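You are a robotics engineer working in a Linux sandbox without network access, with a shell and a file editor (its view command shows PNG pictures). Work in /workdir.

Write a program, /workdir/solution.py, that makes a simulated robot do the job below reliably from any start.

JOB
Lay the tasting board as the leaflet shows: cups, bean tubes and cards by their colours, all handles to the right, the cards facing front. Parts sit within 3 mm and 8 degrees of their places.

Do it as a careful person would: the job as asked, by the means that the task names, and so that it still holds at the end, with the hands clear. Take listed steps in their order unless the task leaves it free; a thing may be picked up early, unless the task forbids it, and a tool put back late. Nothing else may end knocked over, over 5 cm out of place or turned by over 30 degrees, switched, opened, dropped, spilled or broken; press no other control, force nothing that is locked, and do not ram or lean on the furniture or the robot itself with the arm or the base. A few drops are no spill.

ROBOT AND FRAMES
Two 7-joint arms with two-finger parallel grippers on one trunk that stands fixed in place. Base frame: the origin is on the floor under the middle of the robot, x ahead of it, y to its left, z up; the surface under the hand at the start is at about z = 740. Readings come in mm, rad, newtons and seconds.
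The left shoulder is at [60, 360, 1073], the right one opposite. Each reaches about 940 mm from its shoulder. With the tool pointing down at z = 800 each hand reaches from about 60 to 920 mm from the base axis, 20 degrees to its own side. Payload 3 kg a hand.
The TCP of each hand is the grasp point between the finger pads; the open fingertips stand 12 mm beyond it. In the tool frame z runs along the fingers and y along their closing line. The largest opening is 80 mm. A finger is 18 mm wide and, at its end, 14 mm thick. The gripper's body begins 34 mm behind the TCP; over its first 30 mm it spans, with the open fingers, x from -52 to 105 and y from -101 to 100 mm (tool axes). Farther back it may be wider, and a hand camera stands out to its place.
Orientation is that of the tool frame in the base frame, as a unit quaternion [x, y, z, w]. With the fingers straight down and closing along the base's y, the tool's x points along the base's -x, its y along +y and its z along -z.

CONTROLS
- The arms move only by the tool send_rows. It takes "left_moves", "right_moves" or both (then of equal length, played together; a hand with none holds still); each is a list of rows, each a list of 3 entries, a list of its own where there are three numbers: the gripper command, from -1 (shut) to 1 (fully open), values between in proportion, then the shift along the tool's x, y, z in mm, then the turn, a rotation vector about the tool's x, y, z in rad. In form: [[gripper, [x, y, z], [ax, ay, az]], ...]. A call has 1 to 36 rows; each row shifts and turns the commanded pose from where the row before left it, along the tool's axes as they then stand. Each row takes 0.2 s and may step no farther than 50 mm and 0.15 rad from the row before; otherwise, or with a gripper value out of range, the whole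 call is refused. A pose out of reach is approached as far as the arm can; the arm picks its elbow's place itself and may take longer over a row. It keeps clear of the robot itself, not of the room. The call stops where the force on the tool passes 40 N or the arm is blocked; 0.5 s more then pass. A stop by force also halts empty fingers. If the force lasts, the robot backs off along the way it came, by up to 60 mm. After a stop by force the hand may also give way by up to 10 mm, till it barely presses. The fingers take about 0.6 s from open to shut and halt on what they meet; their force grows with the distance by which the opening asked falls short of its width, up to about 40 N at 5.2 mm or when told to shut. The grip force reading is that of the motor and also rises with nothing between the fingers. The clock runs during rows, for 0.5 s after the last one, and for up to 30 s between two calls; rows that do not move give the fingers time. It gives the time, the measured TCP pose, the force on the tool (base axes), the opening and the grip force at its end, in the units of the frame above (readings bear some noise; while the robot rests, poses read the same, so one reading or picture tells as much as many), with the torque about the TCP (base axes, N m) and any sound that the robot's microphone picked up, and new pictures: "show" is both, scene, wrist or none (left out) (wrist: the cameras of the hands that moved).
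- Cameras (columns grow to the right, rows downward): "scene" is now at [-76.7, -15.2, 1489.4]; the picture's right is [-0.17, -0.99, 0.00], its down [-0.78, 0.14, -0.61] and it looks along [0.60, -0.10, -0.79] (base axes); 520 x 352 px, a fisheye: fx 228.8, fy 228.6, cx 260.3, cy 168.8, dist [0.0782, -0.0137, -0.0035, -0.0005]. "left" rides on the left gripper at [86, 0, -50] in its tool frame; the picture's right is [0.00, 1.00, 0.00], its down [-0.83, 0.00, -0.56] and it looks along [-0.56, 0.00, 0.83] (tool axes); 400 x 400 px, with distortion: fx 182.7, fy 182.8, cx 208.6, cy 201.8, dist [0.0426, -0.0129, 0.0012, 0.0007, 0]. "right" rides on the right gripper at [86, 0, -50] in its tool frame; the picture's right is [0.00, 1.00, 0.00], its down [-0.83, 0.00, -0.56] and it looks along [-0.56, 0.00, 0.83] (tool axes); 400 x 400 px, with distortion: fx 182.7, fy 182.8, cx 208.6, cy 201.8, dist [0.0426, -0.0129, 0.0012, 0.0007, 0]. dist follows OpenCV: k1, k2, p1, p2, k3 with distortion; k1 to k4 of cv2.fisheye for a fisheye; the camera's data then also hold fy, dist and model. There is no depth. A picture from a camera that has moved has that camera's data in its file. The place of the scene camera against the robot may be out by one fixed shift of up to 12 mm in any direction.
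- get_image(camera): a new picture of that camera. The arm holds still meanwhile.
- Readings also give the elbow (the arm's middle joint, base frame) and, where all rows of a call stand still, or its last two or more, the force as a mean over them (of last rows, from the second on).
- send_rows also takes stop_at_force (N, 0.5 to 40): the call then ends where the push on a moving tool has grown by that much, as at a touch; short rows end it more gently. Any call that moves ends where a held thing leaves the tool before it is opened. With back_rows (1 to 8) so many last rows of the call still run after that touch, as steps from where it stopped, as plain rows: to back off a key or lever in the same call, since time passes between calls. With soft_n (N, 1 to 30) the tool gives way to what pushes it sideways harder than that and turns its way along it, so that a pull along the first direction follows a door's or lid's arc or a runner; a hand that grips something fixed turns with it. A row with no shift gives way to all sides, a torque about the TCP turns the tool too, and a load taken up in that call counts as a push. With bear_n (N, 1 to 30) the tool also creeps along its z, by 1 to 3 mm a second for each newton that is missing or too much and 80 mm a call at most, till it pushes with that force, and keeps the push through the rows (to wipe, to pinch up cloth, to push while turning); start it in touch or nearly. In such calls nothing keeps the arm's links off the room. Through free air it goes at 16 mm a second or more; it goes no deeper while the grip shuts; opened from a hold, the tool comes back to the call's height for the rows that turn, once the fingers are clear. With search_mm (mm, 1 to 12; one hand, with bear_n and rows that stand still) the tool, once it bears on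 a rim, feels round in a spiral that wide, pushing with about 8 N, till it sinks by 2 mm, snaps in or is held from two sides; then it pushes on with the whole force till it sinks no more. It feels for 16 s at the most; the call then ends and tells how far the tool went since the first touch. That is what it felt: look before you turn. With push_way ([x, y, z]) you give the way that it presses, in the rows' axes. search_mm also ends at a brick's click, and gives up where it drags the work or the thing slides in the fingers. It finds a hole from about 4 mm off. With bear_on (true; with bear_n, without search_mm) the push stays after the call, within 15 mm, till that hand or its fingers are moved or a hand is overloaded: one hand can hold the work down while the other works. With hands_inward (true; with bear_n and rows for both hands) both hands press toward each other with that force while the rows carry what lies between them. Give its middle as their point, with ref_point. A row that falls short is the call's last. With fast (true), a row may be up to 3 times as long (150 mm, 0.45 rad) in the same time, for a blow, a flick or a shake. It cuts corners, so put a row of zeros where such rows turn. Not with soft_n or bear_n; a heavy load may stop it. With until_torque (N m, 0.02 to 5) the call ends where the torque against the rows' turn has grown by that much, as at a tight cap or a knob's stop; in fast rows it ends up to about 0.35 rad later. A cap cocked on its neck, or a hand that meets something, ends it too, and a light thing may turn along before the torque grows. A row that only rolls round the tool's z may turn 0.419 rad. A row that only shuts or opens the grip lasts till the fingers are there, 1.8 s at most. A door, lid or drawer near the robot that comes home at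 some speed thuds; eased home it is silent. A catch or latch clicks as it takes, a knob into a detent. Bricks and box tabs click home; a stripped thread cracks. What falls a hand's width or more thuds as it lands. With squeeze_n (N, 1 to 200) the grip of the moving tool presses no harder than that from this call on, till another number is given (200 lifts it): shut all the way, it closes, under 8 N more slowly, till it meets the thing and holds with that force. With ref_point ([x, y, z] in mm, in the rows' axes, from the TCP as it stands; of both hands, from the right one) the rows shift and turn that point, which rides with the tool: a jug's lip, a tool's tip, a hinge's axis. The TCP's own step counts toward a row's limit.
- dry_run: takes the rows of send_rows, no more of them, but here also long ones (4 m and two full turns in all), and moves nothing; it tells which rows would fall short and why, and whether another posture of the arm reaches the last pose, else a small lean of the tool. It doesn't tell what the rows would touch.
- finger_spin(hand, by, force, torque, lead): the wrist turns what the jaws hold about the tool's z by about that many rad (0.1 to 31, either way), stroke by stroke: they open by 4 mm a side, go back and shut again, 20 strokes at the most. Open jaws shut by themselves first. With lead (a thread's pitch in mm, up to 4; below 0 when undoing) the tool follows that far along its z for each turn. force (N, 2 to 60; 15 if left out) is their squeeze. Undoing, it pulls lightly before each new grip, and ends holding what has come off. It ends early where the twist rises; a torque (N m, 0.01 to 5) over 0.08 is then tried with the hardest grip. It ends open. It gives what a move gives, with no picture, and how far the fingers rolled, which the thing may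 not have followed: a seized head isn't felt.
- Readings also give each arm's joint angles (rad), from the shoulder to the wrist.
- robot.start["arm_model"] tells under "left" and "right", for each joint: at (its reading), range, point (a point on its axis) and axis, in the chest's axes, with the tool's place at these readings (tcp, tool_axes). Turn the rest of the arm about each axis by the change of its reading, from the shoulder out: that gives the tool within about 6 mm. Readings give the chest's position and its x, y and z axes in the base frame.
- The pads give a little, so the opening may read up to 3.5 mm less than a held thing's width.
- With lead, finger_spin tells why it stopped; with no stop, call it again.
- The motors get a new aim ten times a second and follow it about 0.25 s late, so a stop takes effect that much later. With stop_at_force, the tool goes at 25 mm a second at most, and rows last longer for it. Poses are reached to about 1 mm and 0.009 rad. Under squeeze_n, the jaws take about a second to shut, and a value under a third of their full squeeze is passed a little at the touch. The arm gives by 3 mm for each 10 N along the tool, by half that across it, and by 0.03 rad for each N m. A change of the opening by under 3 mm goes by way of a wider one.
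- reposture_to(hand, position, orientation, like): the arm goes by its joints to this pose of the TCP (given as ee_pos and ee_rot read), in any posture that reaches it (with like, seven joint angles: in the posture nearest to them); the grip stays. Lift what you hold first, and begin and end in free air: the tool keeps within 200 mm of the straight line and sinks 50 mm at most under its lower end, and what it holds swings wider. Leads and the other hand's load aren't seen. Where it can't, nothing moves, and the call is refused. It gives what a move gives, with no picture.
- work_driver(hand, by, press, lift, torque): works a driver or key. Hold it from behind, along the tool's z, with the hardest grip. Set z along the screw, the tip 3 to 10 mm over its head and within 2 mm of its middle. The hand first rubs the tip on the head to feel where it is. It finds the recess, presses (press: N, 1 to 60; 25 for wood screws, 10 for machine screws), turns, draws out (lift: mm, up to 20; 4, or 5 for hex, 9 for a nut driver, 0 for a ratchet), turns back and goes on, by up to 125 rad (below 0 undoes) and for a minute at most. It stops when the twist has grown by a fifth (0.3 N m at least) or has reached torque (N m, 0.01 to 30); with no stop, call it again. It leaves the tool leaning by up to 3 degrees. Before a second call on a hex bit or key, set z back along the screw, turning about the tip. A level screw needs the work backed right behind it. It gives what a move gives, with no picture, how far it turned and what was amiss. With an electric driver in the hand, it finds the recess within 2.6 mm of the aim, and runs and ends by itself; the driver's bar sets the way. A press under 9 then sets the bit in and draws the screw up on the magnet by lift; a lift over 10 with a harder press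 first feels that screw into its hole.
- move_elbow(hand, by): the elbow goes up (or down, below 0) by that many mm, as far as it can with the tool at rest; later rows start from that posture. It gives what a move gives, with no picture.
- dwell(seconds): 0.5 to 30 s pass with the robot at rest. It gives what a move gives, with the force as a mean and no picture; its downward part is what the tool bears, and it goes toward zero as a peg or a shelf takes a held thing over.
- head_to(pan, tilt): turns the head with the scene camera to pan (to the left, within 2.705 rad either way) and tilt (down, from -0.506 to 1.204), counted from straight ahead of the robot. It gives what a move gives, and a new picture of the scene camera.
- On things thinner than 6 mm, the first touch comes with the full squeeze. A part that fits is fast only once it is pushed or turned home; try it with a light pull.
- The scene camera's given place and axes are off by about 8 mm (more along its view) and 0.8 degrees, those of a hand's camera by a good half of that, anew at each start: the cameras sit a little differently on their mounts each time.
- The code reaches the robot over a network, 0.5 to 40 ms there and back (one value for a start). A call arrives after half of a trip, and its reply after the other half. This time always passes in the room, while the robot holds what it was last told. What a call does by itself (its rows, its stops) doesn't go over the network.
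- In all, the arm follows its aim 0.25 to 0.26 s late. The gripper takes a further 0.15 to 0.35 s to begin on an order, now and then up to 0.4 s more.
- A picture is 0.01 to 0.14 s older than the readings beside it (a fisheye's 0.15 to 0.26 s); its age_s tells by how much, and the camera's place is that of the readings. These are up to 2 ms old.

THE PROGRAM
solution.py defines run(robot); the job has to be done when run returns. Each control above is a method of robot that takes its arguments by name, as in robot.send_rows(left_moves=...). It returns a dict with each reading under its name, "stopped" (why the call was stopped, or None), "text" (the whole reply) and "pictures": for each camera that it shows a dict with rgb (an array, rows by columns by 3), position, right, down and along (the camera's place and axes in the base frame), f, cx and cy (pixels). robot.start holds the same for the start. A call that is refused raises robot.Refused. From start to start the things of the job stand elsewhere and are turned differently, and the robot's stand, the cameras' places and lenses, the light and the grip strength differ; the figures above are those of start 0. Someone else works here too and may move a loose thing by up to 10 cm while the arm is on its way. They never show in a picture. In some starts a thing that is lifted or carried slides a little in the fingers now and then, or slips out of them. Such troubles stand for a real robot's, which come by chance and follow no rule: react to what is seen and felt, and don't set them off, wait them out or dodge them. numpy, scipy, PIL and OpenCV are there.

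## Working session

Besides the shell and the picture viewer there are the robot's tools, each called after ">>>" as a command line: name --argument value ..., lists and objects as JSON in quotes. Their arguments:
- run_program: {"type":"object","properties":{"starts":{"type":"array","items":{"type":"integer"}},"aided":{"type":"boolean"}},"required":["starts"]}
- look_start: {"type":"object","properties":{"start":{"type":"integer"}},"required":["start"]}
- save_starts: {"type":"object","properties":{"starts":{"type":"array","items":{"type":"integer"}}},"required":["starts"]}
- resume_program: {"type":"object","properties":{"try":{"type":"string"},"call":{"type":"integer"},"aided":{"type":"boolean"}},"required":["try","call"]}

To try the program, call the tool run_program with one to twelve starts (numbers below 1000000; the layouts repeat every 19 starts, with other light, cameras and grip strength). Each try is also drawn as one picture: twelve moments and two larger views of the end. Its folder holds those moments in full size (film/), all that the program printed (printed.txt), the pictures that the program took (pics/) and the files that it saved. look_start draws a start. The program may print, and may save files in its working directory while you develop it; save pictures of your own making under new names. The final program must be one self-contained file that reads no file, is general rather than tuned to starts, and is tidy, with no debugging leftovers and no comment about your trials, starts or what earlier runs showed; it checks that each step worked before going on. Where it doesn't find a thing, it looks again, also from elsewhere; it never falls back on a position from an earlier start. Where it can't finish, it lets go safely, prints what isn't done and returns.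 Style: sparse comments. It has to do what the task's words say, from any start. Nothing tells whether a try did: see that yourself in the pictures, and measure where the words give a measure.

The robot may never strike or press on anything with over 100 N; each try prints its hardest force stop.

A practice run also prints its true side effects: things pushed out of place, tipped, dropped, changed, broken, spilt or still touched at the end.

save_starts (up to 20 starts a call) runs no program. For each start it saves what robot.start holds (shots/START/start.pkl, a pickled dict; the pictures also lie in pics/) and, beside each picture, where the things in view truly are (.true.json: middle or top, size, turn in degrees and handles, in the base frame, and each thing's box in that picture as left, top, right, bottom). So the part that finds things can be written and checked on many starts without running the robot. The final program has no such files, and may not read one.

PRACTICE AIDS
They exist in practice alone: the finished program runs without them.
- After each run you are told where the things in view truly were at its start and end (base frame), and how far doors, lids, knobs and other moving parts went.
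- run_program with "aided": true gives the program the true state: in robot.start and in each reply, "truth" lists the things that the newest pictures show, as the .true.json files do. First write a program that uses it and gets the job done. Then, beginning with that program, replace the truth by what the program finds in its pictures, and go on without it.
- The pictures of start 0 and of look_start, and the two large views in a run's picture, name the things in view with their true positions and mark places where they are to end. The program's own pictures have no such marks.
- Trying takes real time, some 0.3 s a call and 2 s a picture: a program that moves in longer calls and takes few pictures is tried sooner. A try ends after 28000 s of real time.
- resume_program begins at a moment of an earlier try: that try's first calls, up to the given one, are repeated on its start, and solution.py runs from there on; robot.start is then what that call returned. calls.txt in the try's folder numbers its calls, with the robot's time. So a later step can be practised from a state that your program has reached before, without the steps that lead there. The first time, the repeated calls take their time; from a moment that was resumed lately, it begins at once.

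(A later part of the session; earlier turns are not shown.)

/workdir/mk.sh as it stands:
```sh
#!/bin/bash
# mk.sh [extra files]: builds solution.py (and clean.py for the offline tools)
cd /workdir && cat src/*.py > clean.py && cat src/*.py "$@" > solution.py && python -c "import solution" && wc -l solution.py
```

```bash
cd /workdir && cat src/f_scene.py src/g_plan.py
```

```text
# ---------------------------------------------------------------- what is known of the table

def attitudes(kind, has_fallen):
    if kind == "spoon":
        return turn(z=np.arange(0, 360, 3)) @ shift(32.5)
    step = 12 if has_fallen else {"card": 15, "cup": 60}.get(kind, 360)
    return np.concatenate([turn(z=np.arange(0, 360, step)) @ T for T in (FALLEN[kind] if has_fallen else [np.eye(4)])])


def spin_spread(kind, pose, degrees):
    return 0 if kind in SPINS_FREELY and lean(pose) < 5 else degrees


def look_alikes(kind, pose):
    """Poses that are easily mistaken for this one."""
    if kind == "spoon":
        aside, yaw = grid(spaced(-3, 3, 1), spaced(-15, 15, 1)).T
        return pose @ shift(-32, aside) @ turn(z=yaw) @ shift(32)
    pivot = shift(*(pose @ (shift(z=60) if kind == "tube" else middle(kind)))[:3, 3])
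    turns = turn(z=np.array([0, 180]))
    if kind == "tube" and lean(pose) > 30:
        rise, pitch = grid(spaced(-4, 8, 2), spaced(-24, 24, 2)).T
        turns = (turns[:, None] @ shift(z=rise) @ turn(*np.outer(np.cross(pose[:3, 2], (0, 0, 1)), pitch))).reshape(-1, 4, 4)
    return pivot @ turns @ inv(pivot) @ pose


def telltale(kind, pose, views):
    """A factor on the match, for what a true part shows and its look-alikes lack."""
    if kind == "spoon":
        # One spoon's bowl and the next one's handle look like a spoon, but for the neck.
        neck = FINE[kind][np.abs(FINE[kind][:, 0] + 4) < 15.5]
        return np.clip(0.2 + 2 * score(neck, None, pose[None], views)[0] / TYPICAL_SCORE[kind], 0, 1)
    if kind == "dish":
        facing = [view for view in views if unit(view.camera[:3, 3] - pose[:3, 3]) @ pose[:3, 2] > 0.5]
        return 0.25 + overlay(facing, lambda view: view.paint["brown"], apply(pose, ring(9, 36, 8)))[0].mean() if facing else 0.6
    return 1.0


class Scene:
    def __init__(self):
        self.board = None
        self.parts = [Part(kind, colour) for kind in COLOURED for colour in COLUMNS]
        self.parts += [Part("dish")] + [Part(kind) for kind in ("glass", "spoon") for _ in COLUMNS]
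        self.fixtures = np.zeros((0, 3))                    # points on the leaflet and the cloth
        self.missed = []                                    # sightings where the fingers closed on nothing
        self.ends = np.array([-np.inf, np.inf])             # of the table, along y; a wall may stand there
        self.inside = np.zeros(FLOOR_PLAN.shape[:2])        # distance from the table's edge
        self.bare = np.zeros(FLOOR_PLAN.shape[:2], bool)
        self.open = np.zeros(FLOOR_PLAN.shape[:2], bool)    # where a part can be

    @property
    def table(self):
        return TABLE_ABOUT if self.board is None else self.board[2, 3] - BOARD_THICK

    def over_board(self, points, margin=0.0):
        local = (points - self.board[:3, 3]) @ self.board[:3, :3]
        return (np.abs(local[..., :2]) < BOARD_HALF + margin).all(-1)

    def seat(self, kind, column):
        x, y, z = SEATS[kind]
        return self.board @ shift(COLUMNS[column] + x, y, z)

    def known(self, without=None):
        return [part for part in self.parts if part.pose is not None and part is not without]

    def obstacles(self, without=None):
        return np.concatenate([self.fixtures] + [part.points() for part in self.known(without)])

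    def is_phantom(self, kind, pose):
        return sum(other.kind == kind and gap(other.pose, pose) < 12 for other in self.missed) > 2

    def doubt(self, part):
        self.missed.append(Part(part.kind, pose=part.pose))

    def move_board(self, pose):
        for part in self.known():
            if self.over_board(part.centre()):
                part.pose = pose @ inv(self.board) @ part.pose
        self.board = pose

    def map_table(self, views, leaflet):
        plane = FLOOR_PLAN + (0, 0, self.table)
        self.bare = ndimage.binary_opening(overlay(views, View.brightest, plane)[0] > 0.6, disc(2))
        top = np.zeros(self.bare.shape, np.uint8)
        wide = ndimage.binary_opening(self.bare, disc(7)) | self.over_board(plane, 60)
        cv2.fillConvexPoly(top, cv2.convexHull(cv2.findNonZero(wide.astype(np.uint8))), 1)
        self.inside = CELL * ndimage.distance_transform_edt(top)
        self.ends = plane[cells(self.board[:3, 3])[0], top[cells(self.board[:3, 3])[0]] > 0, 1][[0, -1]]

        # The cloth is the room that looks green from every side, above a wide green patch.
        def green(view):
            return cv2.dilate(view.paint["green"], disc(2))

        cloth = ndimage.binary_opening(overlay(views, green, plane)[0] > 0.7, disc(12))
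        room = (plane[::2, ::2][cloth[::2, ::2]][:, None] + np.outer(spaced(8, 112, 13), [0, 0, 1])).reshape(-1, 3)
        self.fixtures = np.r_[room[overlay(views, green, room)[0] > 0.85], apply(leaflet, LEAFLET_SURFACE)]
        x, y, _ = np.moveaxis(apply(inv(leaflet), plane), -1, 0)
        self.open = (self.inside > 10) & ~ndimage.binary_erosion(cloth, disc(4)) & ~((np.abs(x) < 205) & (y > 0))

    def hidden(self, kind, pose):
        """How much of the part's foot may be out of sight in a holder or a seat."""
        if kind == "spoon" or lean(pose) > 30:
            return -9.0
        if self.over_board(pose[:3, 3]):
            return max(self.board[2, 3] - pose[2, 3] - 3, -9.0)
        return 14.0 if kind in ("card", "tube") else -9.0

    def supports(self, kind, pose):
        """The heights of the surfaces on which the part may rest there."""
        if any(norm((pose - self.seat(kind, column))[:2, 3]) < 4 and lean(pose) < 30 for column in COLUMNS):
            return self.board[2, 3] + np.array([SEATS[kind][2]])
        if self.over_board((pose @ middle(kind))[:3, 3]):
            return self.board[2, 3] + np.array([0, SEATS[kind][2]])
        return self.table + np.array([0, MAT_THICK, REST_THICK][:2 + (kind == "spoon")])

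    def measure(self, part, pose, views):
        """The pose near a rough one that several views agree on, and its match."""
        kind, hidden = part.kind, self.hidden(part.kind, pose)
        views = best_views(views, (pose @ middle(kind))[:3, 3], 6)
        if len(views) < 3:
            return pose, 0.0
        spin = spin_spread(kind, levelled(kind, pose), 6)
        pose, match = fit(part, pose, views, (3, 3, 2, 0, 0, spin), hidden=hidden, levels=(2, 1, 1, 1, 0), count=100)
        if match < 0.6 * FAINT_MATCH:
            return pose, match
        variants = look_alikes(kind, pose)
        pose = variants[score(FINE[kind], part.paint, variants, views, 0 if kind == "spoon" else 1).argmax()]
        if kind == "cup":
            variants = pose @ turn(z=np.arange(0, 360, 4))
            pose = variants[score(FINE[kind][FINE[kind][:, 12] == HANDLE], part.paint, variants, views, 1).argmax()]

        flat = levelled(kind, pose)
        rises = self.supports(kind, flat) - lowest(kind, flat)
        play = 3 * (kind == "card" and lean(flat) < 30)
        rests = [fit(part, shift(z=rise) @ flat, views, (1.2 + abs(rise) / 3,) * 2 + (0, play, 0, spin / 2), hidden=hidden,
                     levels=(2, 1, 1, 0, 0, 0), count=100) for rise in rises if abs(rise) < max(10, np.abs(rises).min() + 1)]
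        rest, match = max(rests, key=lambda result: result[1])
        spread = (3, 3, 3, 0 if kind == "spoon" else 8, 8, 0 if kind in SPINS_FREELY else 4)
        propped, better = fit(part, pose, views, spread, pose @ middle(kind), hidden, levels=(2, 2, 1, 1, 1, 0, 0, 0))
        if better > match + (0.25 if lean(flat) < 30 else 0.1) and lowest(kind, propped) > self.supports(kind, propped).min() - 2:
            rest, match = propped, better
        return rest, match * telltale(kind, rest, views)

    def spots(self, part, views, region, turned):
        """Points on the ground where the pictures hint at such a part."""
        region = region & self.open
        for other in self.known():
            if other.kind in PROFILE:
                region = region & (norm(FLOOR_PLAN[..., :2] - other.centre()[:2]) > radius(other.kind, 30) + 4)
        flat, on_board = FLOOR_PLAN + (0, 0, self.table), self.over_board(FLOOR_PLAN)
        covered = region & ~on_board & ndimage.binary_dilation(~self.bare, disc(3))
        rests = (MAT_THICK, REST_THICK) if part.kind == "spoon" else (MAT_THICK,)
        stands = lean(turned[0]) < 30
        spots = [flat[region & ~on_board], flat[region & on_board & (part.kind != "card" or not stands)] + (0, 0, BOARD_THICK)]
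        spots = np.concatenate(spots + [flat[covered] + (0, 0, rest) for rest in rests])
        if part.kind == "spoon":
            hint, count = overlay(views, View.glints, spots + (0, 0, 4))
            return (spots[np.argsort(-hint * (count > 1))[:320], None] + grid([-1, 1], [-1, 1], [0])).reshape(-1, 3)
        if part.colour or (part.kind == "dish" and stands):
            hint, count = overlay(views, lambda view: view.near_paint(part.colour or "brown"),
                                  spots + (turned[0] @ middle(part.kind))[:3, 3] * (0, 0, 1))
        else:
            hint, count = overlay(views, lambda view: np.ones_like(view.free), spots)
        seats = np.array([self.seat(kind, column)[:3, 3] for kind in ORDER[:5] for column in COLUMNS])
        return np.r_[spots[(hint > 0.5) & (count > 2)], seats[region[cells(seats)] & stands]]

    def search(self, part, views, region, wanted):
        """Poses where such a part seems to be, with their matches, best first."""
        found = []
        for has_fallen in (False, True)[:1 + len(FALLEN[part.kind])]:
            turned = attitudes(part.kind, has_fallen)
            edges = COARSE[part.kind]
            edges = edges[edges[:, 2] > (14 if part.kind in ("card", "tube") and not has_fallen else -9)]
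            rough = sweep(edges, part.paint, turned, self.spots(part, views, region, turned), views, 4 + 4 * wanted)
            results, found = found + [self.measure(part, pose, views) for pose in rough], []
            for pose, match in sorted(results, key=lambda result: -result[1]):
                rivals = self.known() + [Part(part.kind, pose=other) for other, _ in found]
                if match > FAINT_MATCH and not self.is_phantom(part.kind, pose) and not any(collide(Part(part.kind, pose=pose), other) for other in rivals):
                    found.append((pose, match))
            if sum(match > CLEAR_MATCH for _, match in found) >= wanted:
                break
        return found


def depth_inside(part, points):
    x, y, z = apply(inv(part.pose), points).T
    if part.kind in PROFILE:
        return np.minimum(radius(part.kind, z) - np.hypot(x, y), np.minimum(z, HEIGHT[part.kind] - z)).max()
    return 8 - cKDTree(part.points()).query(points)[0].min() if part.kind == "spoon" else 0.0


def collide(a, b):
    """Whether two parts would fill the same room."""
    if norm(a.centre() - b.centre()) > 100:
        return False
    return norm(a.centre() - b.centre()) < 15 or max(depth_inside(a, b.points()), depth_inside(b, a.points())) > 5


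# ---------------------------------------------------------------- grasps and routes

SLIDE = 24.0    # how far a load may sink in the fingers without touching anything


@dataclass
class Grasp:
    tool: np.ndarray        # in the part's frame
    contact: np.ndarray     # the point of the part between the pads
    beyond: float           # how far the fingertips reach past it
    width: float
    cost: float


def grasps(kind):
    found = []

    def add(contact, yaw, pitch, beyond, width, cost):
        tool = tool_pose(contact, yaw, pitch) @ shift(z=beyond - 12)
        fingers = clearance(tool, CUP_HANDLE, width + 6)[1] if kind == "cup" else np.inf
        room = min(clearance(tool, SURFACE[kind], width)[0] - 2, fingers)
        if room > 1:
            found.append(Grasp(tool, np.array(contact, float), beyond, width, cost + max(5 / room - 1, 0)))

    if kind == "card":
        for yaw, side in itertools.product((90, 270), (-1, 1)):
            for pitch in (0, 15, 30, 35, 40, 45, 50, 55, 60)[side > 0:]:
                add((0, 0, 56), yaw, side * pitch, 9, 60.0, 0.0)
            for z in (25, 33):
                add((0, 0, z), yaw, side * 90, 1, 60.0, 1.0)
        for yaw, pitch in itertools.product((0, 180), (-30, -15, 0, 15, 30)):
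            add((0, 0, 52), yaw, pitch, 9, 2.0, 3.0)
    elif kind == "spoon":
        for yaw, x in itertools.product((0, 180), (-8, 4, 16, 26, 32, 37)):
            add((x, 0, 2.2), yaw, 0, 3.3, 7.0, (x / 50) ** 2 + yaw / 600)
        for yaw in (0, 180):
            add((-32.5, 0, 4.5), yaw, 0, 2.5, 18.0, 2.5)
    else:
        below = {"tube": (22, 13, 40, 62), "glass": (16, 10, 30), "dish": (13, 8), "cup": (11, 6, 22, 32)}[kind]
        for (rank, under), pitch, side, beyond, yaw in itertools.product(
                enumerate(below), (0, 15, 30, 40, 50, 60, 75, 88), (-1, 1), (9, 4), range(0, 360, 15)):
            if pitch or side > 0:
                z = HEIGHT[kind] - under
                add((0, 0, z), yaw, side * pitch, beyond, 2 * radius(kind, z), 0.3 * rank + 0.8 * (beyond < 9))
    return found


def awkwardness(tools):
    """A cost for fingers that do not point down or do not close on the level."""
    tilt, slope = 180 - lean(tools), np.degrees(np.arcsin(np.abs(tools[..., 2, 1]).clip(0, 1)))
    return np.where((tilt > 63) | (slope > 17), np.inf, (tilt / 45) ** 2 + (slope / 12) ** 2)


def spun(kind, poses):
    return (poses[:, None] @ turn(z=np.arange(0, 360, 15 if kind in SPINS_FREELY else 360))).reshape(-1, 4, 4)


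@dataclass
class Plan:
    arm: Arm
    grasp: Grasp
    goal: np.ndarray        # the part's pose when it is let go
    rest: np.ndarray        # and when it has settled
    take_opening: float
    put_opening: float
    cost: float


class Planner:
    def __init__(self, scene, arms):
        self.scene, self.arms = scene, arms
        self.grasps = {kind: grasps(kind) for kind in ORDER}
        self.shunned = {arm: [] for arm in arms}    # tool poses that did not work
        self.blocked = []                           # and those where the fingers met something

    def headroom(self, points):
        scene = self.scene
        ground = np.where(scene.over_board(points, 1.5), BOARD_THICK, MAT_THICK * ~scene.bare[cells(points)])
        return points[:, 2] - scene.table - ground

    def crowding(self, part, pose, grasp, others):
        """A cost for the lack of room round a hand that comes straight down, and the gap for each finger."""
        tool = pose @ grasp.tool
        body, fingers = np.min([clearance(shift(z=up) @ tool, others, grasp.width) for up in (0, 25)], 0)
        skin = apply(tool, HAND_SKIN)
        body = min(body, self.headroom(skin).min(), ((skin[:, 1:2] - self.scene.ends) * (1, -1)).min() - 25)
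        tips = apply(tool, finger_skin(grasp.width + 8))
        low = tips[:, 2] - lowest(part.kind, pose)
        low = np.where(self.scene.over_board(tips, 1.5) | self.scene.over_board(pose[:3, 3], 40), self.headroom(tips), low).min()
        is_flat = part.kind == "spoon" or grasp.contact[2] < 40 and part.kind == "card"
        if body < 2 or fingers < 3.5 or low < (-1.5 if is_flat else 0.8):
            return np.inf, 0
        return max(14 / body - 1, 0) + max(10 / fingers - 1, 0) + (0 if is_flat else max(3 / low - 1, 0)), np.clip(fingers - 2.5, 2.5, 8)

    def effort(self, arm, tools):
        cost = awkwardness(tools) + np.maximum(arm.strain(tools), arm.strain(shift(z=70) @ tools))
        for bad in self.shunned[arm]:
            cost += 6 * ((gap(tools, bad) < 9) & ((tools[..., :3, :3] * bad[:3, :3]).sum((-1, -2)) > 2.85))
        for bad in self.blocked:
            cost += 6 * ((gap(tools @ shift(z=8), bad @ shift(z=8)) < 12) & (np.abs(tools[..., :3, 1] @ bad[:3, 1]) > 0.9))
        return cost + np.maximum(-arm.side * tools[..., 1, 3], 0) / 300

    def direct(self, part, goals, tolls):
        """The cheapest way for one arm to carry the part to one of the goals, each with its toll, or None."""
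        options = [g for g in self.grasps[part.kind] if np.isfinite(awkwardness(part.pose @ g.tool))]
        if not options or not len(goals):
            return None
        tools = np.array([g.tool for g in options])
        take, put = part.pose @ tools, goals[:, None] @ tools
        costs = np.array([self.effort(arm, take) + self.effort(arm, put) + np.abs(arm.twist(take) - arm.twist(put)) / 400
                          + np.abs(heading(take @ DOWN)) / 900 for arm in self.arms])
        costs += np.array([g.cost for g in options]) + (tolls + gap(goals, part.pose) / 300)[:, None]
        others = self.scene.obstacles(without=part)
        rooms, best = {}, None

        def room(pose, grasp):
            key = (pose @ grasp.tool).round(2).tobytes()
            if key not in rooms:
                rooms[key] = self.crowding(part, pose, grasp, others[norm(others - pose[:3, 3]) < 330])
            return rooms[key]

        for a, j, i in zip(*np.unravel_index(np.argsort(costs, None)[:np.isfinite(costs).sum()], costs.shape)):
            grasp, bound = options[i], np.inf if best is None else best.cost
            if costs[a, j, i] > bound - 0.1:
                break
            first, wide = room(part.pose, grasp)
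            if costs[a, j, i] + first < bound:
                second, narrow = room(goals[j], grasp)
                if costs[a, j, i] + first + second < bound:
                    best = Plan(self.arms[a], grasp, goals[j], goals[j], min(grasp.width + 2 * wide, FULL_OPENING),
                                grasp.width + 2 * min(narrow, 4), costs[a, j, i] + first + second)
        return best

    def free_spots(self, part):
        """Points on the bare table, well apart and near the part, where it can be put down."""
        scene = self.scene
        room = CELL * ndimage.distance_transform_edt(scene.bare & ~scene.over_board(FLOOR_PLAN))
        spots = FLOOR_PLAN[(room > 44) & (scene.inside > 52) & scene.open] + (0, 0, scene.table)
        spots = spots[cKDTree(scene.obstacles(without=part)[:, :2]).query(spots[:, :2])[0] > 55]
        chosen = []
        while len(spots) and len(chosen) < 10:
            chosen.append(spots[(norm(spots - part.centre()) + norm(spots - scene.board[:3, 3])).argmin()])
            spots = spots[norm(spots - chosen[-1]) > 70]
        return shift(*np.reshape(chosen, (-1, 3)).T)

    def halts(self, part, seat):
        """Poses where the part can wait for a better grasp: upright ones first, then lying ones."""
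        kind = part.kind
        if kind == "card":
            upright = (seat @ turn(z=180))[None]
            sides = [self.scene.board @ turn(z=90 * k) @ shift(along, BOARD_HALF[1 - k % 2] - 8)
                     for k in range(4) for along in spaced(-1, 1, 0.25 + 0.25 * (k % 2)) * (BOARD_HALF[k % 2] - 40)]
            face_up = part.pose[2, 1] < 0
            lying = np.array(sides) @ (FALLEN[kind][0] if face_up else turn(z=180) @ FALLEN[kind][1])
            others = cKDTree(self.scene.obstacles(without=part))
            lying = lying[[others.query(apply(T, SURFACE[kind]))[0].min() > 8 for T in lying]]
        else:
            spots = self.free_spots(part)
            upright = (spots[:, None] @ turn(z=np.arange(0, 360, 30))).reshape(-1, 4, 4)
            now = shift(*-part.centre()[:2], -part.points()[:, 2].min()) @ part.pose
            lying = (spots[:, None] @ turn(z=np.arange(0, 360, 30)) @ now).reshape(-1, 4, 4)
        return [upright] + [lying] * bool(lean(part.pose) > 45)

    def onward(self, kind, halts, goals):
        """For each halt, the least effort of going on from there to a goal."""
        tools = np.array([g.tool for g in self.grasps[kind]])
        least = np.full(len(halts), np.inf)
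        for arm in self.arms:
            put = self.effort(arm, goals[:, None] @ tools).min(0)
            usable = np.isfinite(put)
            least = np.minimum(least, (self.effort(arm, halts[:, None] @ tools[usable]) + put[usable]).min(1, initial=np.inf))
        return least

    def plan(self, part, seat, with_halts):
        """The next carry that takes the part to its seat or to a halt on the way, or None."""
        goals, tolls = spun(part.kind, seat[None]), 0.0
        if part.kind == "spoon":
            roll, drop = grid((0, -2, 3, 6), (0, 2, 4)).T
            goals, tolls = shift(z=2.5 + 0.3 * np.abs(roll) + drop) @ seat @ turn(x=roll), drop / 1.6
        best = self.direct(part, goals, tolls)
        if best is not None:
            best.rest = seat if part.kind == "spoon" else best.goal
        if not with_halts or best is not None and best.cost < 9:
            return best
        start = part.pose
        for halts in self.halts(part, seat):
            ahead = self.onward(part.kind, halts, goals)
            for _ in range(8):
                first = self.direct(part, halts, ahead)
                if first is None:
                    break
                part.pose = first.goal
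                second = self.direct(part, goals, tolls)
                part.pose = start
                if second is not None:
                    return first if best is None or first.cost + second.cost < best.cost else best
                ahead[(gap(halts, first.goal) < 50) & ((halts[:, :3, :3] * first.goal[:3, :3]).sum((1, 2)) > 2.4)] = np.inf
            if best is not None:
                break
            goals, tolls = np.r_[goals, halts], 0.0
        return best

    def route(self, arm, goal):
        """Rows that take the hand over everything to the goal, or to a safe height above it.

        A load is kept low and away from the table's edge, in case it slips.
        """
        scene, loaded = self.scene, arm.load is not None
        low = loaded and len(scene.known()) == len(scene.parts)
        heights = np.full(FLOOR_PLAN.shape[:2], scene.table + (BOARD_THICK if low else 100), np.float32)
        points = scene.obstacles(without=arm.load)
        np.maximum.at(heights, cells(points), points[:, 2])
        heights = cv2.dilate(heights, disc(3 if loaded else 5)) + (SLIDE if loaded else 12)
        body = np.r_[HAND_SKIN, finger_skin(arm.width() if loaded else FULL_OPENING)]
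        if loaded:
            body = np.r_[body, apply(arm.held, SURFACE[arm.load.kind])]

        start, end = arm.unwound(arm.aim, goal)
        s = np.linspace(0, 1, int(max(norm((end - start)[:2]) / 10, norm((end - start)[3:]) / 5, 12)))
        line = start + np.outer(s, end - start)
        body = apply(wound(line), body)
        bends = np.sin(np.pi * np.outer(s, (1, 2, 3)))

        def bent(x):
            aside = bends @ x.reshape(-1, 3, 2)
            lift = (heights[cells(body[..., :2] + aside[:, :, None])] - body[..., 2]).max(-1).clip(0)
            z = line[:, 2] + ndimage.maximum_filter1d(lift, 3, mode="nearest")
            z = np.minimum(np.maximum.accumulate(z, 1), np.maximum.accumulate(z[:, ::-1], 1)[:, ::-1])
            return np.dstack([line[:, :2] + aside, z, np.broadcast_to(line[:, 3:], z.shape + (3,))])

        def value(x, _):
            paths = bent(x)
            toll = 1 + np.minimum(arm.strain(wound(paths)), 30) + (paths[..., 2] - line[:, 2]) / (12 if loaded else 80)
            if loaded:
                toll += np.maximum(1 - scene.inside[cells(paths)] / 110, 0) * 8
            return -(toll[:, 1:] * (norm(np.diff(paths[..., :2], axis=1)) + 2)).sum(1) / 300

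        size = min(norm((end - start)[:2]) / 4 + 15, 70)
        path = bent(maximise(value, size * np.repeat((1, 0.6, 0.4), 2), range(5 if loaded else 2), 80))[0]
        step = 20 if loaded else 44
        rise = paced(np.array([start, path[0]]), step) if path[0, 2] > start[2] + 0.5 else []
        return rise + paced(path, step)
```

```bash
cd /workdir && cat src/h_job.py; cat exp/hooks.py
```

```text
# ---------------------------------------------------------------- the job

# Viewpoints for the left hand, mirrored for the right one: ahead of and beside the board's middle, height, yaw, pitch.
CALIBRATION_VIEWS = ((-20, 0, 260, 0, -25), (-20, 0, 240, 60, -15), (-20, 0, 240, -120, -15), (-20, 0, 220, -30, 12),
                     (-20, 60, 200, 0, -25))
SURVEY_VIEWS = ((-140, 70), (-140, 220), (0, 280), (150, 250), (160, 390), (150, 530), (0, 540), (0, 410), (-140, 370),
                (-140, 510))
BOARD_VIEWS = np.array([[-170, 70, 0], [-170, -80, 0], [-20, -80, 0], [-20, 70, 0], [150, 70, 0], [150, -80, 0]])
# The distance and angle within which a part counts as seated.
SEATED = {kind: (2.4, 6.0) for kind in ORDER} | {"card": (2.6, 7.7), "spoon": (1.9, 4.0)}
PROBES = [(0, 0), (0, 0), (0, 1), (0, -1), (1.2, 0), (-1.2, 0), (1.2, 1.5), (-1.2, -1.5), (1.2, -1.5), (-1.2, 1.5),
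          (0, 2.5), (0, -2.5), (2.8, 0), (-2.8, 0)]


class Job:
    def __init__(self, robot):
        self.arms = [Arm(robot, name) for name in SIDE]
        self.scene = Scene()
        self.planner = Planner(self.scene, self.arms)

    # ------------------------------------------------------------ moving and looking

    def make_room(self, arm):
        for other in self.arms:
            if other is not arm and gap(other.aim, other.home) > 30:
                self.travel(other, other.home)

    def travel(self, arm, goal):
        if goal is not arm.home:
            self.make_room(arm)
        arm.raise_elbow()
        arm.run(self.planner.route(arm, goal))

    def pictures(self, arm, viewpoints):
        views = []
        for viewpoint in viewpoints:
            viewpoint[1, 3] = np.clip(viewpoint[1, 3], *(self.scene.ends + (170, -170)))
            try:
                self.travel(arm, viewpoint)
            except Trouble as why:
                print(why)
            views.append(arm.look())
        return views

    def look_round(self, centre, height, spread):
        arm = min(self.arms, key=lambda a: norm(a.shoulder[:2] - centre[:2]))
        targets = np.r_[ring(spread, 0, 4), [[0, 0, 0]]] + (centre[0] + 10, centre[1], self.scene.table)
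        return self.pictures(arm, [arm.viewpoint(target, height, 0, -24) for target in targets])

    def look_over_table(self, offset=0.0, yaw=0.0):
        x, y = self.scene.board[:2, 3]
        return [view for arm in self.arms for view in self.pictures(arm, [
            arm.viewpoint((x + ahead + offset, y + (aside + offset) * arm.side, self.scene.table), 245, yaw * arm.side, -22)
            for ahead, aside in SURVEY_VIEWS])]

    def spot_board(self):
        for x, y in ((560, 30), (560, -250), (560, 300), (400, 0), (720, 0)):
            arm = self.arms[y < 0]
            views = self.pictures(arm, [arm.viewpoint((x, y, self.scene.table), 420, 0, -14)])
            board, contrast = guess_board(views, self.scene.table + BOARD_THICK)
            if contrast > 0.095:
                yield board

    def find_board(self):
        """Locates the board and, with it as the gauge, the hands' cameras; returns the pictures of it."""
        for rough in self.spot_board():
            views = [view for arm in self.arms for view in self.pictures(arm, [
                arm.viewpoint(rough[:3, 3] + (ahead, aside * arm.side, 0), height, yaw * arm.side, pitch)
                for ahead, aside, height, yaw, pitch in CALIBRATION_VIEWS])]
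            rough = guess_board(views, rough[2, 3])[0]
            for half_turn in (180, 0):
                for arm in self.arms:
                    arm.mount = np.eye(4)
                board, share = fit_board(views, rough @ turn(z=half_turn), self.arms)
                if share > 0.75:
                    self.scene.board = board
                    for view in views:
                        if view.arm.white is None:
                            view.arm.white = colour_cast([v for v in views if v.arm is view.arm], board)
                        view.mask_fingers()
                    return views
        raise Trouble("the board was not found")

    def inspect(self):
        """Measures the board and what is on it anew."""
        scene = self.scene
        for rough in itertools.chain([scene.board], self.spot_board()):
            targets = apply(rough, BOARD_VIEWS) + (20, 0, 0)
            views = [view for arm in self.arms for view in self.pictures(arm, [
                arm.viewpoint(target, 230, 0, -24) for target in targets if (target[1] > 0) == (arm.side > 0)])]
            guess = guess_board(views, rough[2, 3])[0]
            board, share = max((fit_board(views, T) for T in (rough, guess, guess @ turn(z=180))), key=lambda result: result[1])
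            if share > 0.55 or share > 0.35 and gap(board, guess) < 8:
                scene.move_board(board)
                return self.take_stock(views, scene.over_board(FLOOR_PLAN, 60))
        raise Trouble("the board was lost from sight")

    def survey(self):
        scene = self.scene
        views = self.find_board()
        behind = shift(scene.board[0, 3] + 170, scene.board[1, 3], scene.table + 7) @ turn(z=-90)
        leaflet, value = find_leaflet(views, behind)
        if value < 0.3:
            views += self.look_round(behind[:3, 3], 420, 120)
            leaflet, value = find_leaflet(views, behind)
        if value < 0.3:
            raise Trouble("the leaflet, which stands in the hands' way, was not found")
        scene.fixtures = apply(leaflet, LEAFLET_SURFACE)
        views += self.look_over_table()
        scene.map_table(views, leaflet)
        self.take_stock(views, scene.open)

    def take_stock(self, views, region):
        """Measures the parts that are known in the region, and searches it for those that are missing.

        A doubtful find counts only if the whole table shows nothing better.
        """
        scene = self.scene
        for part in scene.known():
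            if region[cells(part.centre())] and len(best_views(views, part.centre(), 3)) == 3:
                pose, match = scene.measure(part, part.pose, views)
                stays = deviation(part.kind, pose, part.pose)[0] < 3
                is_there = match > (FAINT_MATCH if stays else CLEAR_MATCH) and not scene.is_phantom(part.kind, pose)
                part.pose = pose if is_there else None
        missing = [part for part in scene.parts if part.pose is None]
        for _, group in itertools.groupby(missing, str):
            group, doubtful = list(group), []
            for pose, match in scene.search(group[0], views, region, len(group))[:len(group) + 3]:
                if group and match < CLEAR_MATCH:
                    closer = self.look_round((pose @ middle(group[0].kind))[:3, 3], 190, 55)
                    pose, match = scene.measure(group[0], pose, closer)
                if group and match >= CLEAR_MATCH:
                    group.pop().pose = pose
                elif match > FAIR_MATCH and region is scene.open:
                    doubtful.append((match, pose))
            for part, (_, pose) in zip(group, sorted(doubtful, key=lambda result: -result[0])):
                part.pose = pose

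    def review(self, centre):
        self.take_stock(self.look_round(centre, 250, 85), norm(FLOOR_PLAN[..., :2] - centre[:2]) < 190)

    def sight(self, arm, part, needed, tolerance):
        """Checks in a new picture that the part is where it is thought to be, and trims its pose."""
        spread = (3, 3, 0, 0, 0, spin_spread(part.kind, part.pose, 2))
        seen, match = fit(part, part.pose, [arm.look()], spread, hidden=self.scene.hidden(part.kind, part.pose), prior=0.02)
        distance, angle = deviation(part.kind, seen, part.pose)
        if match < needed or match > FAIR_MATCH and (distance > tolerance or angle > 2.5 * tolerance):
            raise Trouble(f"the {part} may not be where it should be")
        part.pose = blend(part.pose, seen, np.clip((match - 0.5) / 1.1, 0, 0.8))

    # ------------------------------------------------------------ carrying one part

    def check_grip(self, arm, grasp):
        if not max(grasp.width - 9, 0.4 * grasp.width) < arm.width() < grasp.width + 5:
            arm.load.pose, arm.load = arm.pose() @ arm.held, None
            raise EmptyHand(f"the {arm.name} hand holds nothing")

    def take(self, part, plan, trust):
        """The trust grows each time that several views have confirmed a pose that a single one put in doubt."""
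        arm, grasp = plan.arm, plan.grasp
        self.travel(arm, shift(z=70) @ part.pose @ grasp.tool)
        self.sight(arm, part, FAIR_MATCH / trust, 3 * trust)
        tool = part.pose @ grasp.tool
        arm.opening = plan.take_opening
        arm.move(shift(z=max(part.points()[:, 2].max() - tool[2, 3] + 24, 25)) @ tool, step=25)
        arm.settle(tool)
        if not arm.feel_down(tool[2, 3] - 0.6):
            arm.settle(tool, 1.0)
        if arm.pose()[2, 3] - tool[2, 3] > max(grasp.beyond - 2, 3):
            self.planner.blocked.append(tool)
            raise Trouble(f"something is in the way at the {part}")
        self.sight(arm, part, 0.7 * FAINT_MATCH / trust ** 2, 3.5 * trust)
        arm.set_fingers(0)
        held = inv(arm.pose()) @ part.pose
        arm.load, arm.held, arm.gravity = part, shift(y=-apply(held, grasp.contact[None])[0, 1]) @ held, -tool[2, :3]
        try:
            self.check_grip(arm, grasp)
        except EmptyHand:
            self.planner.shunned[arm].append(tool)
            self.scene.doubt(part)
            raise
        arm.move(shift(z=22) @ arm.aim, step=8)

    def follow_seat(self, view, goal):
        """The goal on the board as this picture shows it."""
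        board, share = fit_board([view], self.scene.board, reaches=(6, 4, 2))
        seen = board @ inv(self.scene.board) @ goal
        if share < 0.2 or gap(seen, goal) > 3:
            raise SeatMissed(f"the board may not be where the {view.arm.name} hand expects it")
        return blend(goal, seen, 0.7) if share > 0.45 else goal

    def put(self, plan, goal):
        """Takes the load to the goal and lowers it there, trying again nearby while it catches on a rim."""
        arm, part, scene = plan.arm, plan.arm.load, self.scene
        on_board = scene.over_board(goal[:3, 3])
        depth = max(scene.hidden(part.kind, goal) + 3, 0)
        self.travel(arm, goal @ inv(arm.held))
        for count, probe in enumerate(PROBES):
            self.check_grip(arm, plan.grasp)
            if count % 4 < 2:
                view = arm.look()
                arm.held = fit_load(part, arm.held, view, unit(np.linspace(arm.gravity, -view.tool[2, :3], 3)))
                if on_board and not count:
                    goal = self.follow_seat(view, goal)
            tool = shift(*turn(z=heading(goal))[:2, :2] @ probe) @ goal @ inv(arm.held)
            arm.move(shift(z=max(arm.aim[2, 3] - tool[2, 3], depth + 8)) @ tool, step=8)
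            arm.move(shift(z=depth + 3.5) @ tool, step=12)
            arm.settle(tool, 0.4)
            arm.feel_down(tool[2, 3] - 3, force=5, step=2)
            self.check_grip(arm, plan.grasp)
            if arm.pose()[2, 3] - tool[2, 3] < max(depth - 8, 4 if depth > 5 else 9):
                if part.kind == "spoon":
                    arm.follow([shift(z=0.8) @ arm.aim])
                    arm.settle(tool, 0.3)
                return goal
            arm.move(shift(z=depth + 12) @ tool, step=8)
        raise SeatMissed(f"the {part} does not go down")

    def let_go(self, arm, opening):
        arm.load = None
        arm.set_fingers(opening)
        arm.move(shift(z=25) @ arm.aim, step=8)
        arm.move(shift(z=45) @ arm.aim, step=25)
        arm.set_fingers(FULL_OPENING)

    def carry(self, part, plan, trust):
        arm, origin = plan.arm, part.pose
        try:
            self.take(part, plan, trust)
            goal = self.put(plan, plan.goal)
        except Trouble:
            self.back_off(plan, origin)
            raise
        part.pose = goal @ inv(plan.goal) @ plan.rest
        self.let_go(arm, plan.put_opening)
        self.sight(arm, part, FAIR_MATCH, SEATED[part.kind][0])

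    def nudge(self, part, seat):
        """Slides a spoon along its groove, where it cannot be gripped, under the shut fingertips."""
        tool = part.pose @ tool_pose((2, 0, 16), 90)
        arm = min(self.arms, key=lambda a: a.strain(tool))
        self.travel(arm, shift(z=70) @ tool)
        arm.set_fingers(0)
        try:
            arm.move(shift(z=10) @ tool, step=20)
            arm.settle(tool)
            arm.feel_down(tool[2, 3] - 3, step=2)
            if abs(arm.pose()[2, 3] - tool[2, 3]) < 4:
                goal = seat @ inv(part.pose) @ arm.pose()
                goal[2, 3] = arm.aim[2, 3]
                arm.follow(paced(arm.unwound(arm.aim, goal), 1.0), bear_n=4)
                arm.settle(goal, 0.4, bear_n=4)
        finally:
            self.let_go(arm, 0)
        self.review(part.centre())

    def back_off(self, plan, origin):
        """Frees the hand after a failed step; a part that it still holds goes back where it came from."""
        arm, part = plan.arm, plan.arm.load
        try:
            if part is not None:
                self.check_grip(arm, plan.grasp)
                self.planner.shunned[arm].append(plan.goal @ plan.grasp.tool)
                self.put(plan, origin)
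        except Trouble as why:
            print(why)
            if arm.load is not None:
                arm.feel_down(arm.pose()[2, 3] + self.scene.table - lowest(part.kind, arm.pose() @ arm.held) - 5)
        if arm.load is not None:
            part.pose = arm.pose() @ arm.held
        if arm.opening < FULL_OPENING:
            self.let_go(arm, max(arm.opening, plan.put_opening))

    # ------------------------------------------------------------ laying the board

    def is_seated(self, part, column, limits=None):
        return all(np.less(deviation(part.kind, part.pose, self.scene.seat(part.kind, column)), limits or SEATED[part.kind]))

    def candidates(self, kind, column):
        """The parts that may go to this seat, nearest first; one that is already near it is the only one."""
        seat = self.scene.seat(kind, column)
        free = [part for part in self.scene.known() if part.kind == kind and part.colour in (None, column)
                and not any(self.is_seated(part, other, (15, 180)) for other in COLUMNS if other != column and not part.colour)]
        free.sort(key=lambda part: gap(part.pose, seat))
        return free[:1] if free and gap(free[0].pose, seat) < 60 else free

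    def feasible_plan(self, part, seat, with_halts):
        for _ in range(8):
            plan = self.planner.plan(part, seat, with_halts)
            if plan is None:
                break
            take, put = part.pose @ plan.grasp.tool, plan.goal @ plan.grasp.tool
            way = shift(z=70) @ take, take, shift(z=40) @ take, shift(z=40) @ put, put, shift(z=70) @ put
            self.make_room(plan.arm)
            if plan.arm.can_reach(*way):
                return plan
            self.planner.shunned[plan.arm].append(put if plan.arm.can_reach(*way[:3]) else take)
        return None

    def choose(self, parts, seat):
        """The first of the parts that can go straight to the seat, else the first that can get there at all."""
        for with_halts, part in itertools.product((False, True)[len(parts) == 1:], parts):
            plan = self.feasible_plan(part, seat, with_halts)
            if plan is not None and (with_halts or plan.cost < 9):
                return part, plan
        return None, None

    def lay(self, kind, column):
        searches, trust = 0, 1.0
        for _ in range(10):
            parts, seat = self.candidates(kind, column), self.scene.seat(kind, column)
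            if not parts:
                searches += 1
                if searches > 2:
                    return
                self.take_stock(self.look_over_table(*((50, 25), (-35, -25))[searches - 1]), self.scene.open)
                continue
            if self.is_seated(parts[0], column):
                return
            if kind == "spoon" and self.is_seated(parts[0], column, (7, 9)) and parts[0].points()[:, 2].max() < seat[2, 3] + 6.5:
                self.nudge(parts[0], seat)
                continue
            part, plan = self.choose(parts, seat)
            if plan is None:
                return print(f"no way was found to move the {parts[0]}")
            before = part.pose
            try:
                self.carry(part, plan, trust)
            except Trouble as why:
                print(why)
                self.review(part.centre())
                if isinstance(why, SeatMissed):
                    self.inspect()
            trust = 1.6 * trust if part.pose is not None and gap(part.pose, before) < 2.5 else 1.0

    def unfinished(self, limits=None):
        seats = [(kind, column) for kind in ORDER for column in (["blue"] if kind == "dish" else COLUMNS)]
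        return [(kind, column) for kind, column in seats
                if not any(part.kind == kind and part.colour in (None, column) and self.is_seated(part, column, limits)
                           for part in self.scene.known())]

    def work(self):
        for arm in self.arms:
            self.travel(arm, arm.home)
        self.survey()
        for _ in range(3):
            for kind, column in self.unfinished():
                self.lay(kind, column)
            self.inspect()
            if not self.unfinished():
                break

    def finish(self):
        for arm in self.arms:
            try:
                self.travel(arm, arm.home)
            except Trouble as why:
                print(why)
        left = [kind if kind == "dish" else f"{kind} of the {column} column" for kind, column in self.unfinished((3, 8))]
        print("Not done: " + ", ".join(left) if left else "The board is laid.")


def run(robot):
    job = Job(robot)
    try:
        job.work()
    except (Trouble, robot.Refused) as why:
        print("Gave up:", why)
    job.finish()


# ======== development hooks
import pickle, time, sys, traceback
LOG = []; TXT = open('trace.txt', 'w'); T0 = time.time(); JOB = []; COUNT = []; LIMIT = 6000
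def note(*a):
    TXT.write(' '.join(str(np.round(x, 1).tolist() if isinstance(x, (np.ndarray, float, np.floating)) else x) for x in a) + '\n'); TXT.flush()
def print(*a):
    note('!!', *a); COUNT.append(1)
    if len(COUNT) > 20 or time.time() - T0 > LIMIT: raise SystemError('dev guard')
    if len(COUNT) < 4 or str(a[0])[:3] in ('The', 'Not', 'Gav'): sys.stdout.write(' '.join(map(str, a))[:110] + '\n')
def _look(self):
    r = self.robot.get_image(camera=self.name); f = sys._getframe(1); tag = f.f_code.co_name
    if tag in ('sight', 'pictures'):
        f = f.f_back; tag = f.f_code.co_name
    LOG.append(dict(tag=tag, hand=self.name, pic=r['pictures'][self.name], truth=r.get('truth'), tool=self.pose(), width=self.width(), held=self.held, load=self.load and (self.load.kind, self.load.colour),
                    parts=[(p.kind, p.colour, p.pose) for p in JOB[0].scene.parts], board=JOB[0].scene.board, clock=self.reply['clock']))
    return View(r['pictures'][self.name], self)
Arm.look = _look
def _wrap(owner, name, after=None, before=None):
    old = getattr(owner, name) if owner else globals()[name]
    def new(*a, **k):
        state = before(*a, **k) if before else None
        r = old(*a, **k)
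        if after: after(r, state, *a, **k)
        return r
    setattr(owner, name, new) if owner else globals().__setitem__(name, new)
def _fit(r, _, part, pose, views, *a, **k):
    if sys._getframe(2).f_code.co_name == 'sight': note('   sight', len(LOG) - 1, str(part), 'm', int(r[1] * 100), 'd', np.array(deviation(part.kind, r[0], pose)))
    FITS.append(r[1])
FITS = []
_wrap(None, 'fit', _fit)
_wrap(Job, '__init__', lambda r, s, self, robot: JOB.append(self))
_wrap(Job, 'find_board', lambda r, s, self: (LOG.append(dict(tag='board', board=self.scene.board, mounts={a.name: a.mount for a in self.arms}, white={a.name: a.white for a in self.arms})), note('board', self.scene.board[:3, 3], heading(self.scene.board))))
_wrap(Scene, 'map_table', lambda r, s, self, v, l: LOG.append(dict(tag='map', maps=(self.fixtures, self.inside.astype(np.float16), self.bare, self.open), ends=self.ends)))
_wrap(Scene, 'search', lambda r, t, self, part, *a: note('  search', str(part), [(int(m * 100), *T[:3, 3].round().astype(int).tolist(), int(lean(T))) for T, m in r], int(time.time() - t), 's'), lambda *a: time.time())
_wrap(Scene, 'measure', lambda r, s, self, part, pose, views: sys._getframe(2).f_code.co_name == 'take_stock' and note('  measure', len(LOG) - 1, str(part), int(r[1] * 100), r[0][:3, 3], 'd', np.array(deviation(part.kind, r[0], pose))))
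_wrap(Job, 'feasible_plan', lambda p, t, self, part, seat, h: p and note('== plan', p.arm.robot.n, str(part), p.arm.name, 'contact', p.grasp.contact, 'tilt', 180 - lean(part.pose @ p.grasp.tool), 180 - lean(p.goal @ p.grasp.tool), 'cost', p.cost, 'seat' if gap(p.goal, seat) < 8 else 'HALT', 'shun', sum(map(len, self.planner.shunned.values())), 'took', time.time() - t, 'real', int(time.time() - T0)), lambda *a: time.time())
def _load(r, _, part, held, view, downs):
    note('   load', len(LOG) - 1, 'm', [int(m * 100) for m in FITS], 'd', (r - held)[:3, 3], norm(rotvec(inv(held) @ r)), 'w', view.width)
_wrap(None, 'fit_load', _load, lambda *a: FITS.clear())
_wrap(None, 'fit_board', lambda r, s, views, board, *a, **k: note('   board fit', len(views), int(r[1] * 100), (r[0] - board)[:2, 3]))
_wrap(Arm, 'feel_down', lambda r, s, self, h, **k: note('   down', self.pose()[2, 3] - h, (self.pose() - sys._getframe(2).f_locals.get('tool', self.pose()))[:2, 3], 'stop' if r else ''))
def _elbow(r, clock, self):
    if self.reply['clock'] != clock: note('   elbow', self.name, np.array(self.reply[self.name + '_elbow']), (self.pose() - self.aim)[:3, 3])
_wrap(Arm, 'raise_elbow', _elbow, lambda self: self.reply['clock'])
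def _ran(r, s, self, poses):
    if gap(self.pose(), self.aim) > 2.5: note('   off', self.name, (self.pose() - self.aim)[:3, 3], rotvec(self.pose() @ inv(self.aim)))
_wrap(Arm, 'run', _ran)
_wrap(Job, 'nudge', None, lambda self, part, seat: note('== nudge', (inv(seat) @ part.pose)[:3, 3], heading(inv(seat) @ part.pose)))
class Spy:
    def __init__(s, robot): s.r = robot; s.n = 0; s.so = None
    def __getattr__(s, name):
        f = getattr(s.r, name)
        if name in ('start', 'Refused'): return f
        def g(**k):
            r = f(**k); s.n += 1
            lines = r.get('text', '').split('\n'); so = [t for t in lines if t.startswith('stops so far')]
            if so and so != s.so:
                s.so = so; note('!!FORCE', s.n, name, sys._getframe(2).f_code.co_name, sys._getframe(3).f_code.co_name, so, r.get('stopped'), [(r[a + '_ee_pos'], r[a + '_force']) for a in SIDE])
            return r
        return g
_run = run
def run(robot):
    LOG.append(dict(tag='start', truth=robot.start.get('truth')))
    try: _run(Spy(robot))
    except SystemError: sys.stdout.write('dev guard')
    except Exception: note(traceback.format_exc()); raise
    finally:
        note('real', int(time.time() - T0)); pickle.dump(LOG, open('log.pkl', 'wb'))
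```

```bash
cd /workdir && export OMP_NUM_THREADS=1 && ./mk.sh exp/hooks.py && rm -rf runs/*/pics; cat ev.py; cat pre.py; cat dev.py
```

```text
1714 solution.py
# final deviations from the truth in the last pictures
from dev import *
for run in sys.argv[1:]:
    run=run.replace('runs/','').strip('/'); L=pickle.load(open(f'runs/{run}/log.pkl','rb')); P=[l for l in L if 'pic' in l][-6:]; parts=[]
    for l in P[::-1]:
        for n in truth_parts(l['truth']):
            if not any(o.kind==n.kind and gap(o.pose,n.pose)<8 for o in parts): parts.append(n)
    tb=[t for l in P for t in l['truth'] if t['name']=='tasting board'][-1]; sc=Scene(); sc.board=shift(*tb['centre'])@shift(z=12)@turn(z=heading(P[-1]['board'])); w=[]
    for p in sorted(parts,key=lambda p:ORDER.index(p.kind)):
        d=min((deviation(p.kind,p.pose,sc.seat(p.kind,c)) for c in COLUMNS if p.colour in(None,c)))
        w.append(f"{p.kind[:2]}{d[0]:.1f}"+(f"/{d[1]:.0f}" if d[1]>2 else '')+(f"t{p.tilt}" if p.tilt>1 else ''))
    print(run,len(parts),*w)
# pre.py run index [extra.py]: builds a dev solution that starts from the knowledge logged at that picture
import sys,pickle,zlib,base64,subprocess,numpy as np
run,i=sys.argv[1],int(sys.argv[2]); L=pickle.load(open(f'runs/{run}/log.pkl','rb'))
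b=[l for l in L if l['tag']=='board'][0]; m=[l for l in L if l['tag']=='map'][0]
blob=base64.b85encode(zlib.compress(pickle.dumps((b,m,L[i]['parts'],L[i]['board'])))).decode()
open('exp/_pre.py','w').write(f'''
import zlib,base64
def _survey(self):
    b,m,parts,board=pickle.loads(zlib.decompress(base64.b85decode({blob!r})))
    LOG.extend([b,m]); sc=self.scene; sc.board=board; sc.fixtures,sc.inside,sc.bare,sc.open=m['maps']; sc.inside=sc.inside.astype(float); sc.ends=m['ends']
    for a in self.arms: a.mount=b['mounts'][a.name]; a.white=b['white'][a.name]
    for p,(k,c,T) in zip(sc.parts,parts): p.pose=T
    mischief(self)
def mischief(self): pass
Job.survey=_survey
_ainit=Arm.__init__
def _init(self,robot,name):
    robot.r.start.setdefault('arm_model',{{k:dict(point=[[60,360*s,0]]) for k,s in SIDE.items()}}); _ainit(self,robot,name)
Arm.__init__=_init
''')
subprocess.run(['./mk.sh','exp/hooks.py','exp/_pre.py']+sys.argv[3:])
n=sum('pic' in l for l in L[:i+1]); print([c for c in open(f'runs/{run}/calls.txt') if 'get_image' in c][n-1])
import pickle,time,sys,glob
import numpy as np
from lm import lmont
import clean as S
from clean import *
class FakeArm(Arm):
    def __init__(s,name):
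        s.name=name; s.side=1 if name=='left' else -1; s.mount=np.eye(4); s.l=None; s.white=0; s.shoulder=np.array([60,360.*s.side,1073.]); s.home=tool_pose((340,400*s.side,1330)); s.aim=s.home; s.opening=80
    def pose(s): return s.l['tool']
    def width(s): return s.l['width']
    def can_reach(s,*t): return True
def truth_parts(truth):
    out=[]
    for t in truth or []:
        w=t['name'].split(); kind={'pot':'dish'}.get(w[-1],w[-1])
        if kind not in HEIGHT: continue
        T=shift(*t['centre'])@turn(z=t['yaw'])@shift(-9.5 if kind=='cup' else 0,0,-HEIGHT[kind]/2)
        p=Part(kind,w[0] if w[0] in COLUMNS else None,T); p.tilt=t['tilt']; out.append(p)
    return out
def load(run):
    L=pickle.load(open(f'runs/{run}/log.pkl','rb'))
    arms={n:FakeArm(n) for n in('left','right')}
    b=[l for l in L if l['tag']=='board'][0]
    for n in arms: arms[n].mount=b['mounts'][n]
    for l in L:
        if 'pic' in l:
            a=arms[l['hand']]; a.l=l; l['view']=View(l['pic'],a)
    base=[l for l in L if l['tag'] in('cal','survey')]
    board=b['board']
    if run<'013': board,q=fit_board([l['view'] for l in base],board,list(arms.values()),reaches=(3,2))
    for n,a in arms.items(): a.white=colour_cast([l['view'] for l in L if l['tag']=='cal' and l['hand']==n],board)
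    parts=[]
    for l in base:
        for n in truth_parts(l['truth']):
            if not any(o.kind==n.kind and gap(o.pose,n.pose)<5 for o in parts): parts.append(n)
    return L,arms,board,[l['view'] for l in base],parts
def say(*a):
    print(*[np.round(x,1).tolist() if isinstance(x,(np.ndarray,float,np.floating)) else x for x in a],flush=True)
OLD=['009_start0','011_start1','011_start2','011_start5','011_start13']
NEW=['013_start%d'%k for k in (3,4,6,7,8,9,10,12,15,17)]
def show(v,E,pose,size=400,pad=1.25):
    M=inv(v.camera)@pose; eye=-M[:3,:3].T@M[:3,3]
    l,r=((E[:,k:k+3]*(eye-E[:,:3])).sum(1)>0 for k in(6,9)); e=E[(l^r)|(l&(E[:,12]==1))|(E[:,12]==2)]
    a,b=(v.project(apply(pose,e[:,:3]+s*e[:,3:6])) for s in(-.2,.2)); ok=(np.abs(a-200)<230).all(1); a,b=a[ok],b[ok]
    c=(a.min(0)+a.max(0))/2; k=size/(np.ptp(a,axis=0).max()*pad+6)
    im=cv2.warpAffine(v.rgb,np.array([[k,0,size/2-k*c[0]],[0,k,size/2-k*c[1]]]),(size,size),flags=cv2.INTER_CUBIC); im=np.clip(im*220/np.percentile(im,98),0,255).astype(np.uint8)
    for p,q in zip(a,b): cv2.line(im,*[tuple((((x-c)*k+size/2)*16).astype(int).tolist()) for x in(p,q)],(255,0,255),1,cv2.LINE_AA,4)
    return im
def hload(run):
    L=pickle.load(open(f'runs/{run}/log.pkl','rb'))
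    arms={n:FakeArm(n) for n in('left','right')}
    b=[l for l in L if l['tag']=='board'][0]
    for n in arms: arms[n].mount=b['mounts'][n]; arms[n].white=b['white'][n]
    class Lz(dict):
        def __missing__(l,k):
            a=arms[l['hand']]; a.l=l; l['view']=View(l['pic'],a); return l['view']
    L=[Lz(l) for l in L]
    sc=Scene(); sc.board=b['board']
    for l in L:
        if l['tag']=='map': sc.fixtures,sc.inside,sc.bare,sc.open=l['maps']; sc.inside=sc.inside.astype(float); sc.ends=l.get('ends',sc.ends)
    return L,arms,sc
def tr(l,word):
    return [(t['name'],t['centre'],t['yaw'],t['tilt']) for t in l['truth'] or [] if word in t['name']]
def close(path='close.pkl'):
    C=pickle.load(open(path,'rb'))
    class Lz(dict):
        def __missing__(c,k):
            a=FakeArm(c['hand']); a.mount=c['mount']; a.white=c['white']; a.l=c; return View(c['pic'],a)
    return [Lz(c) for c in C]
```

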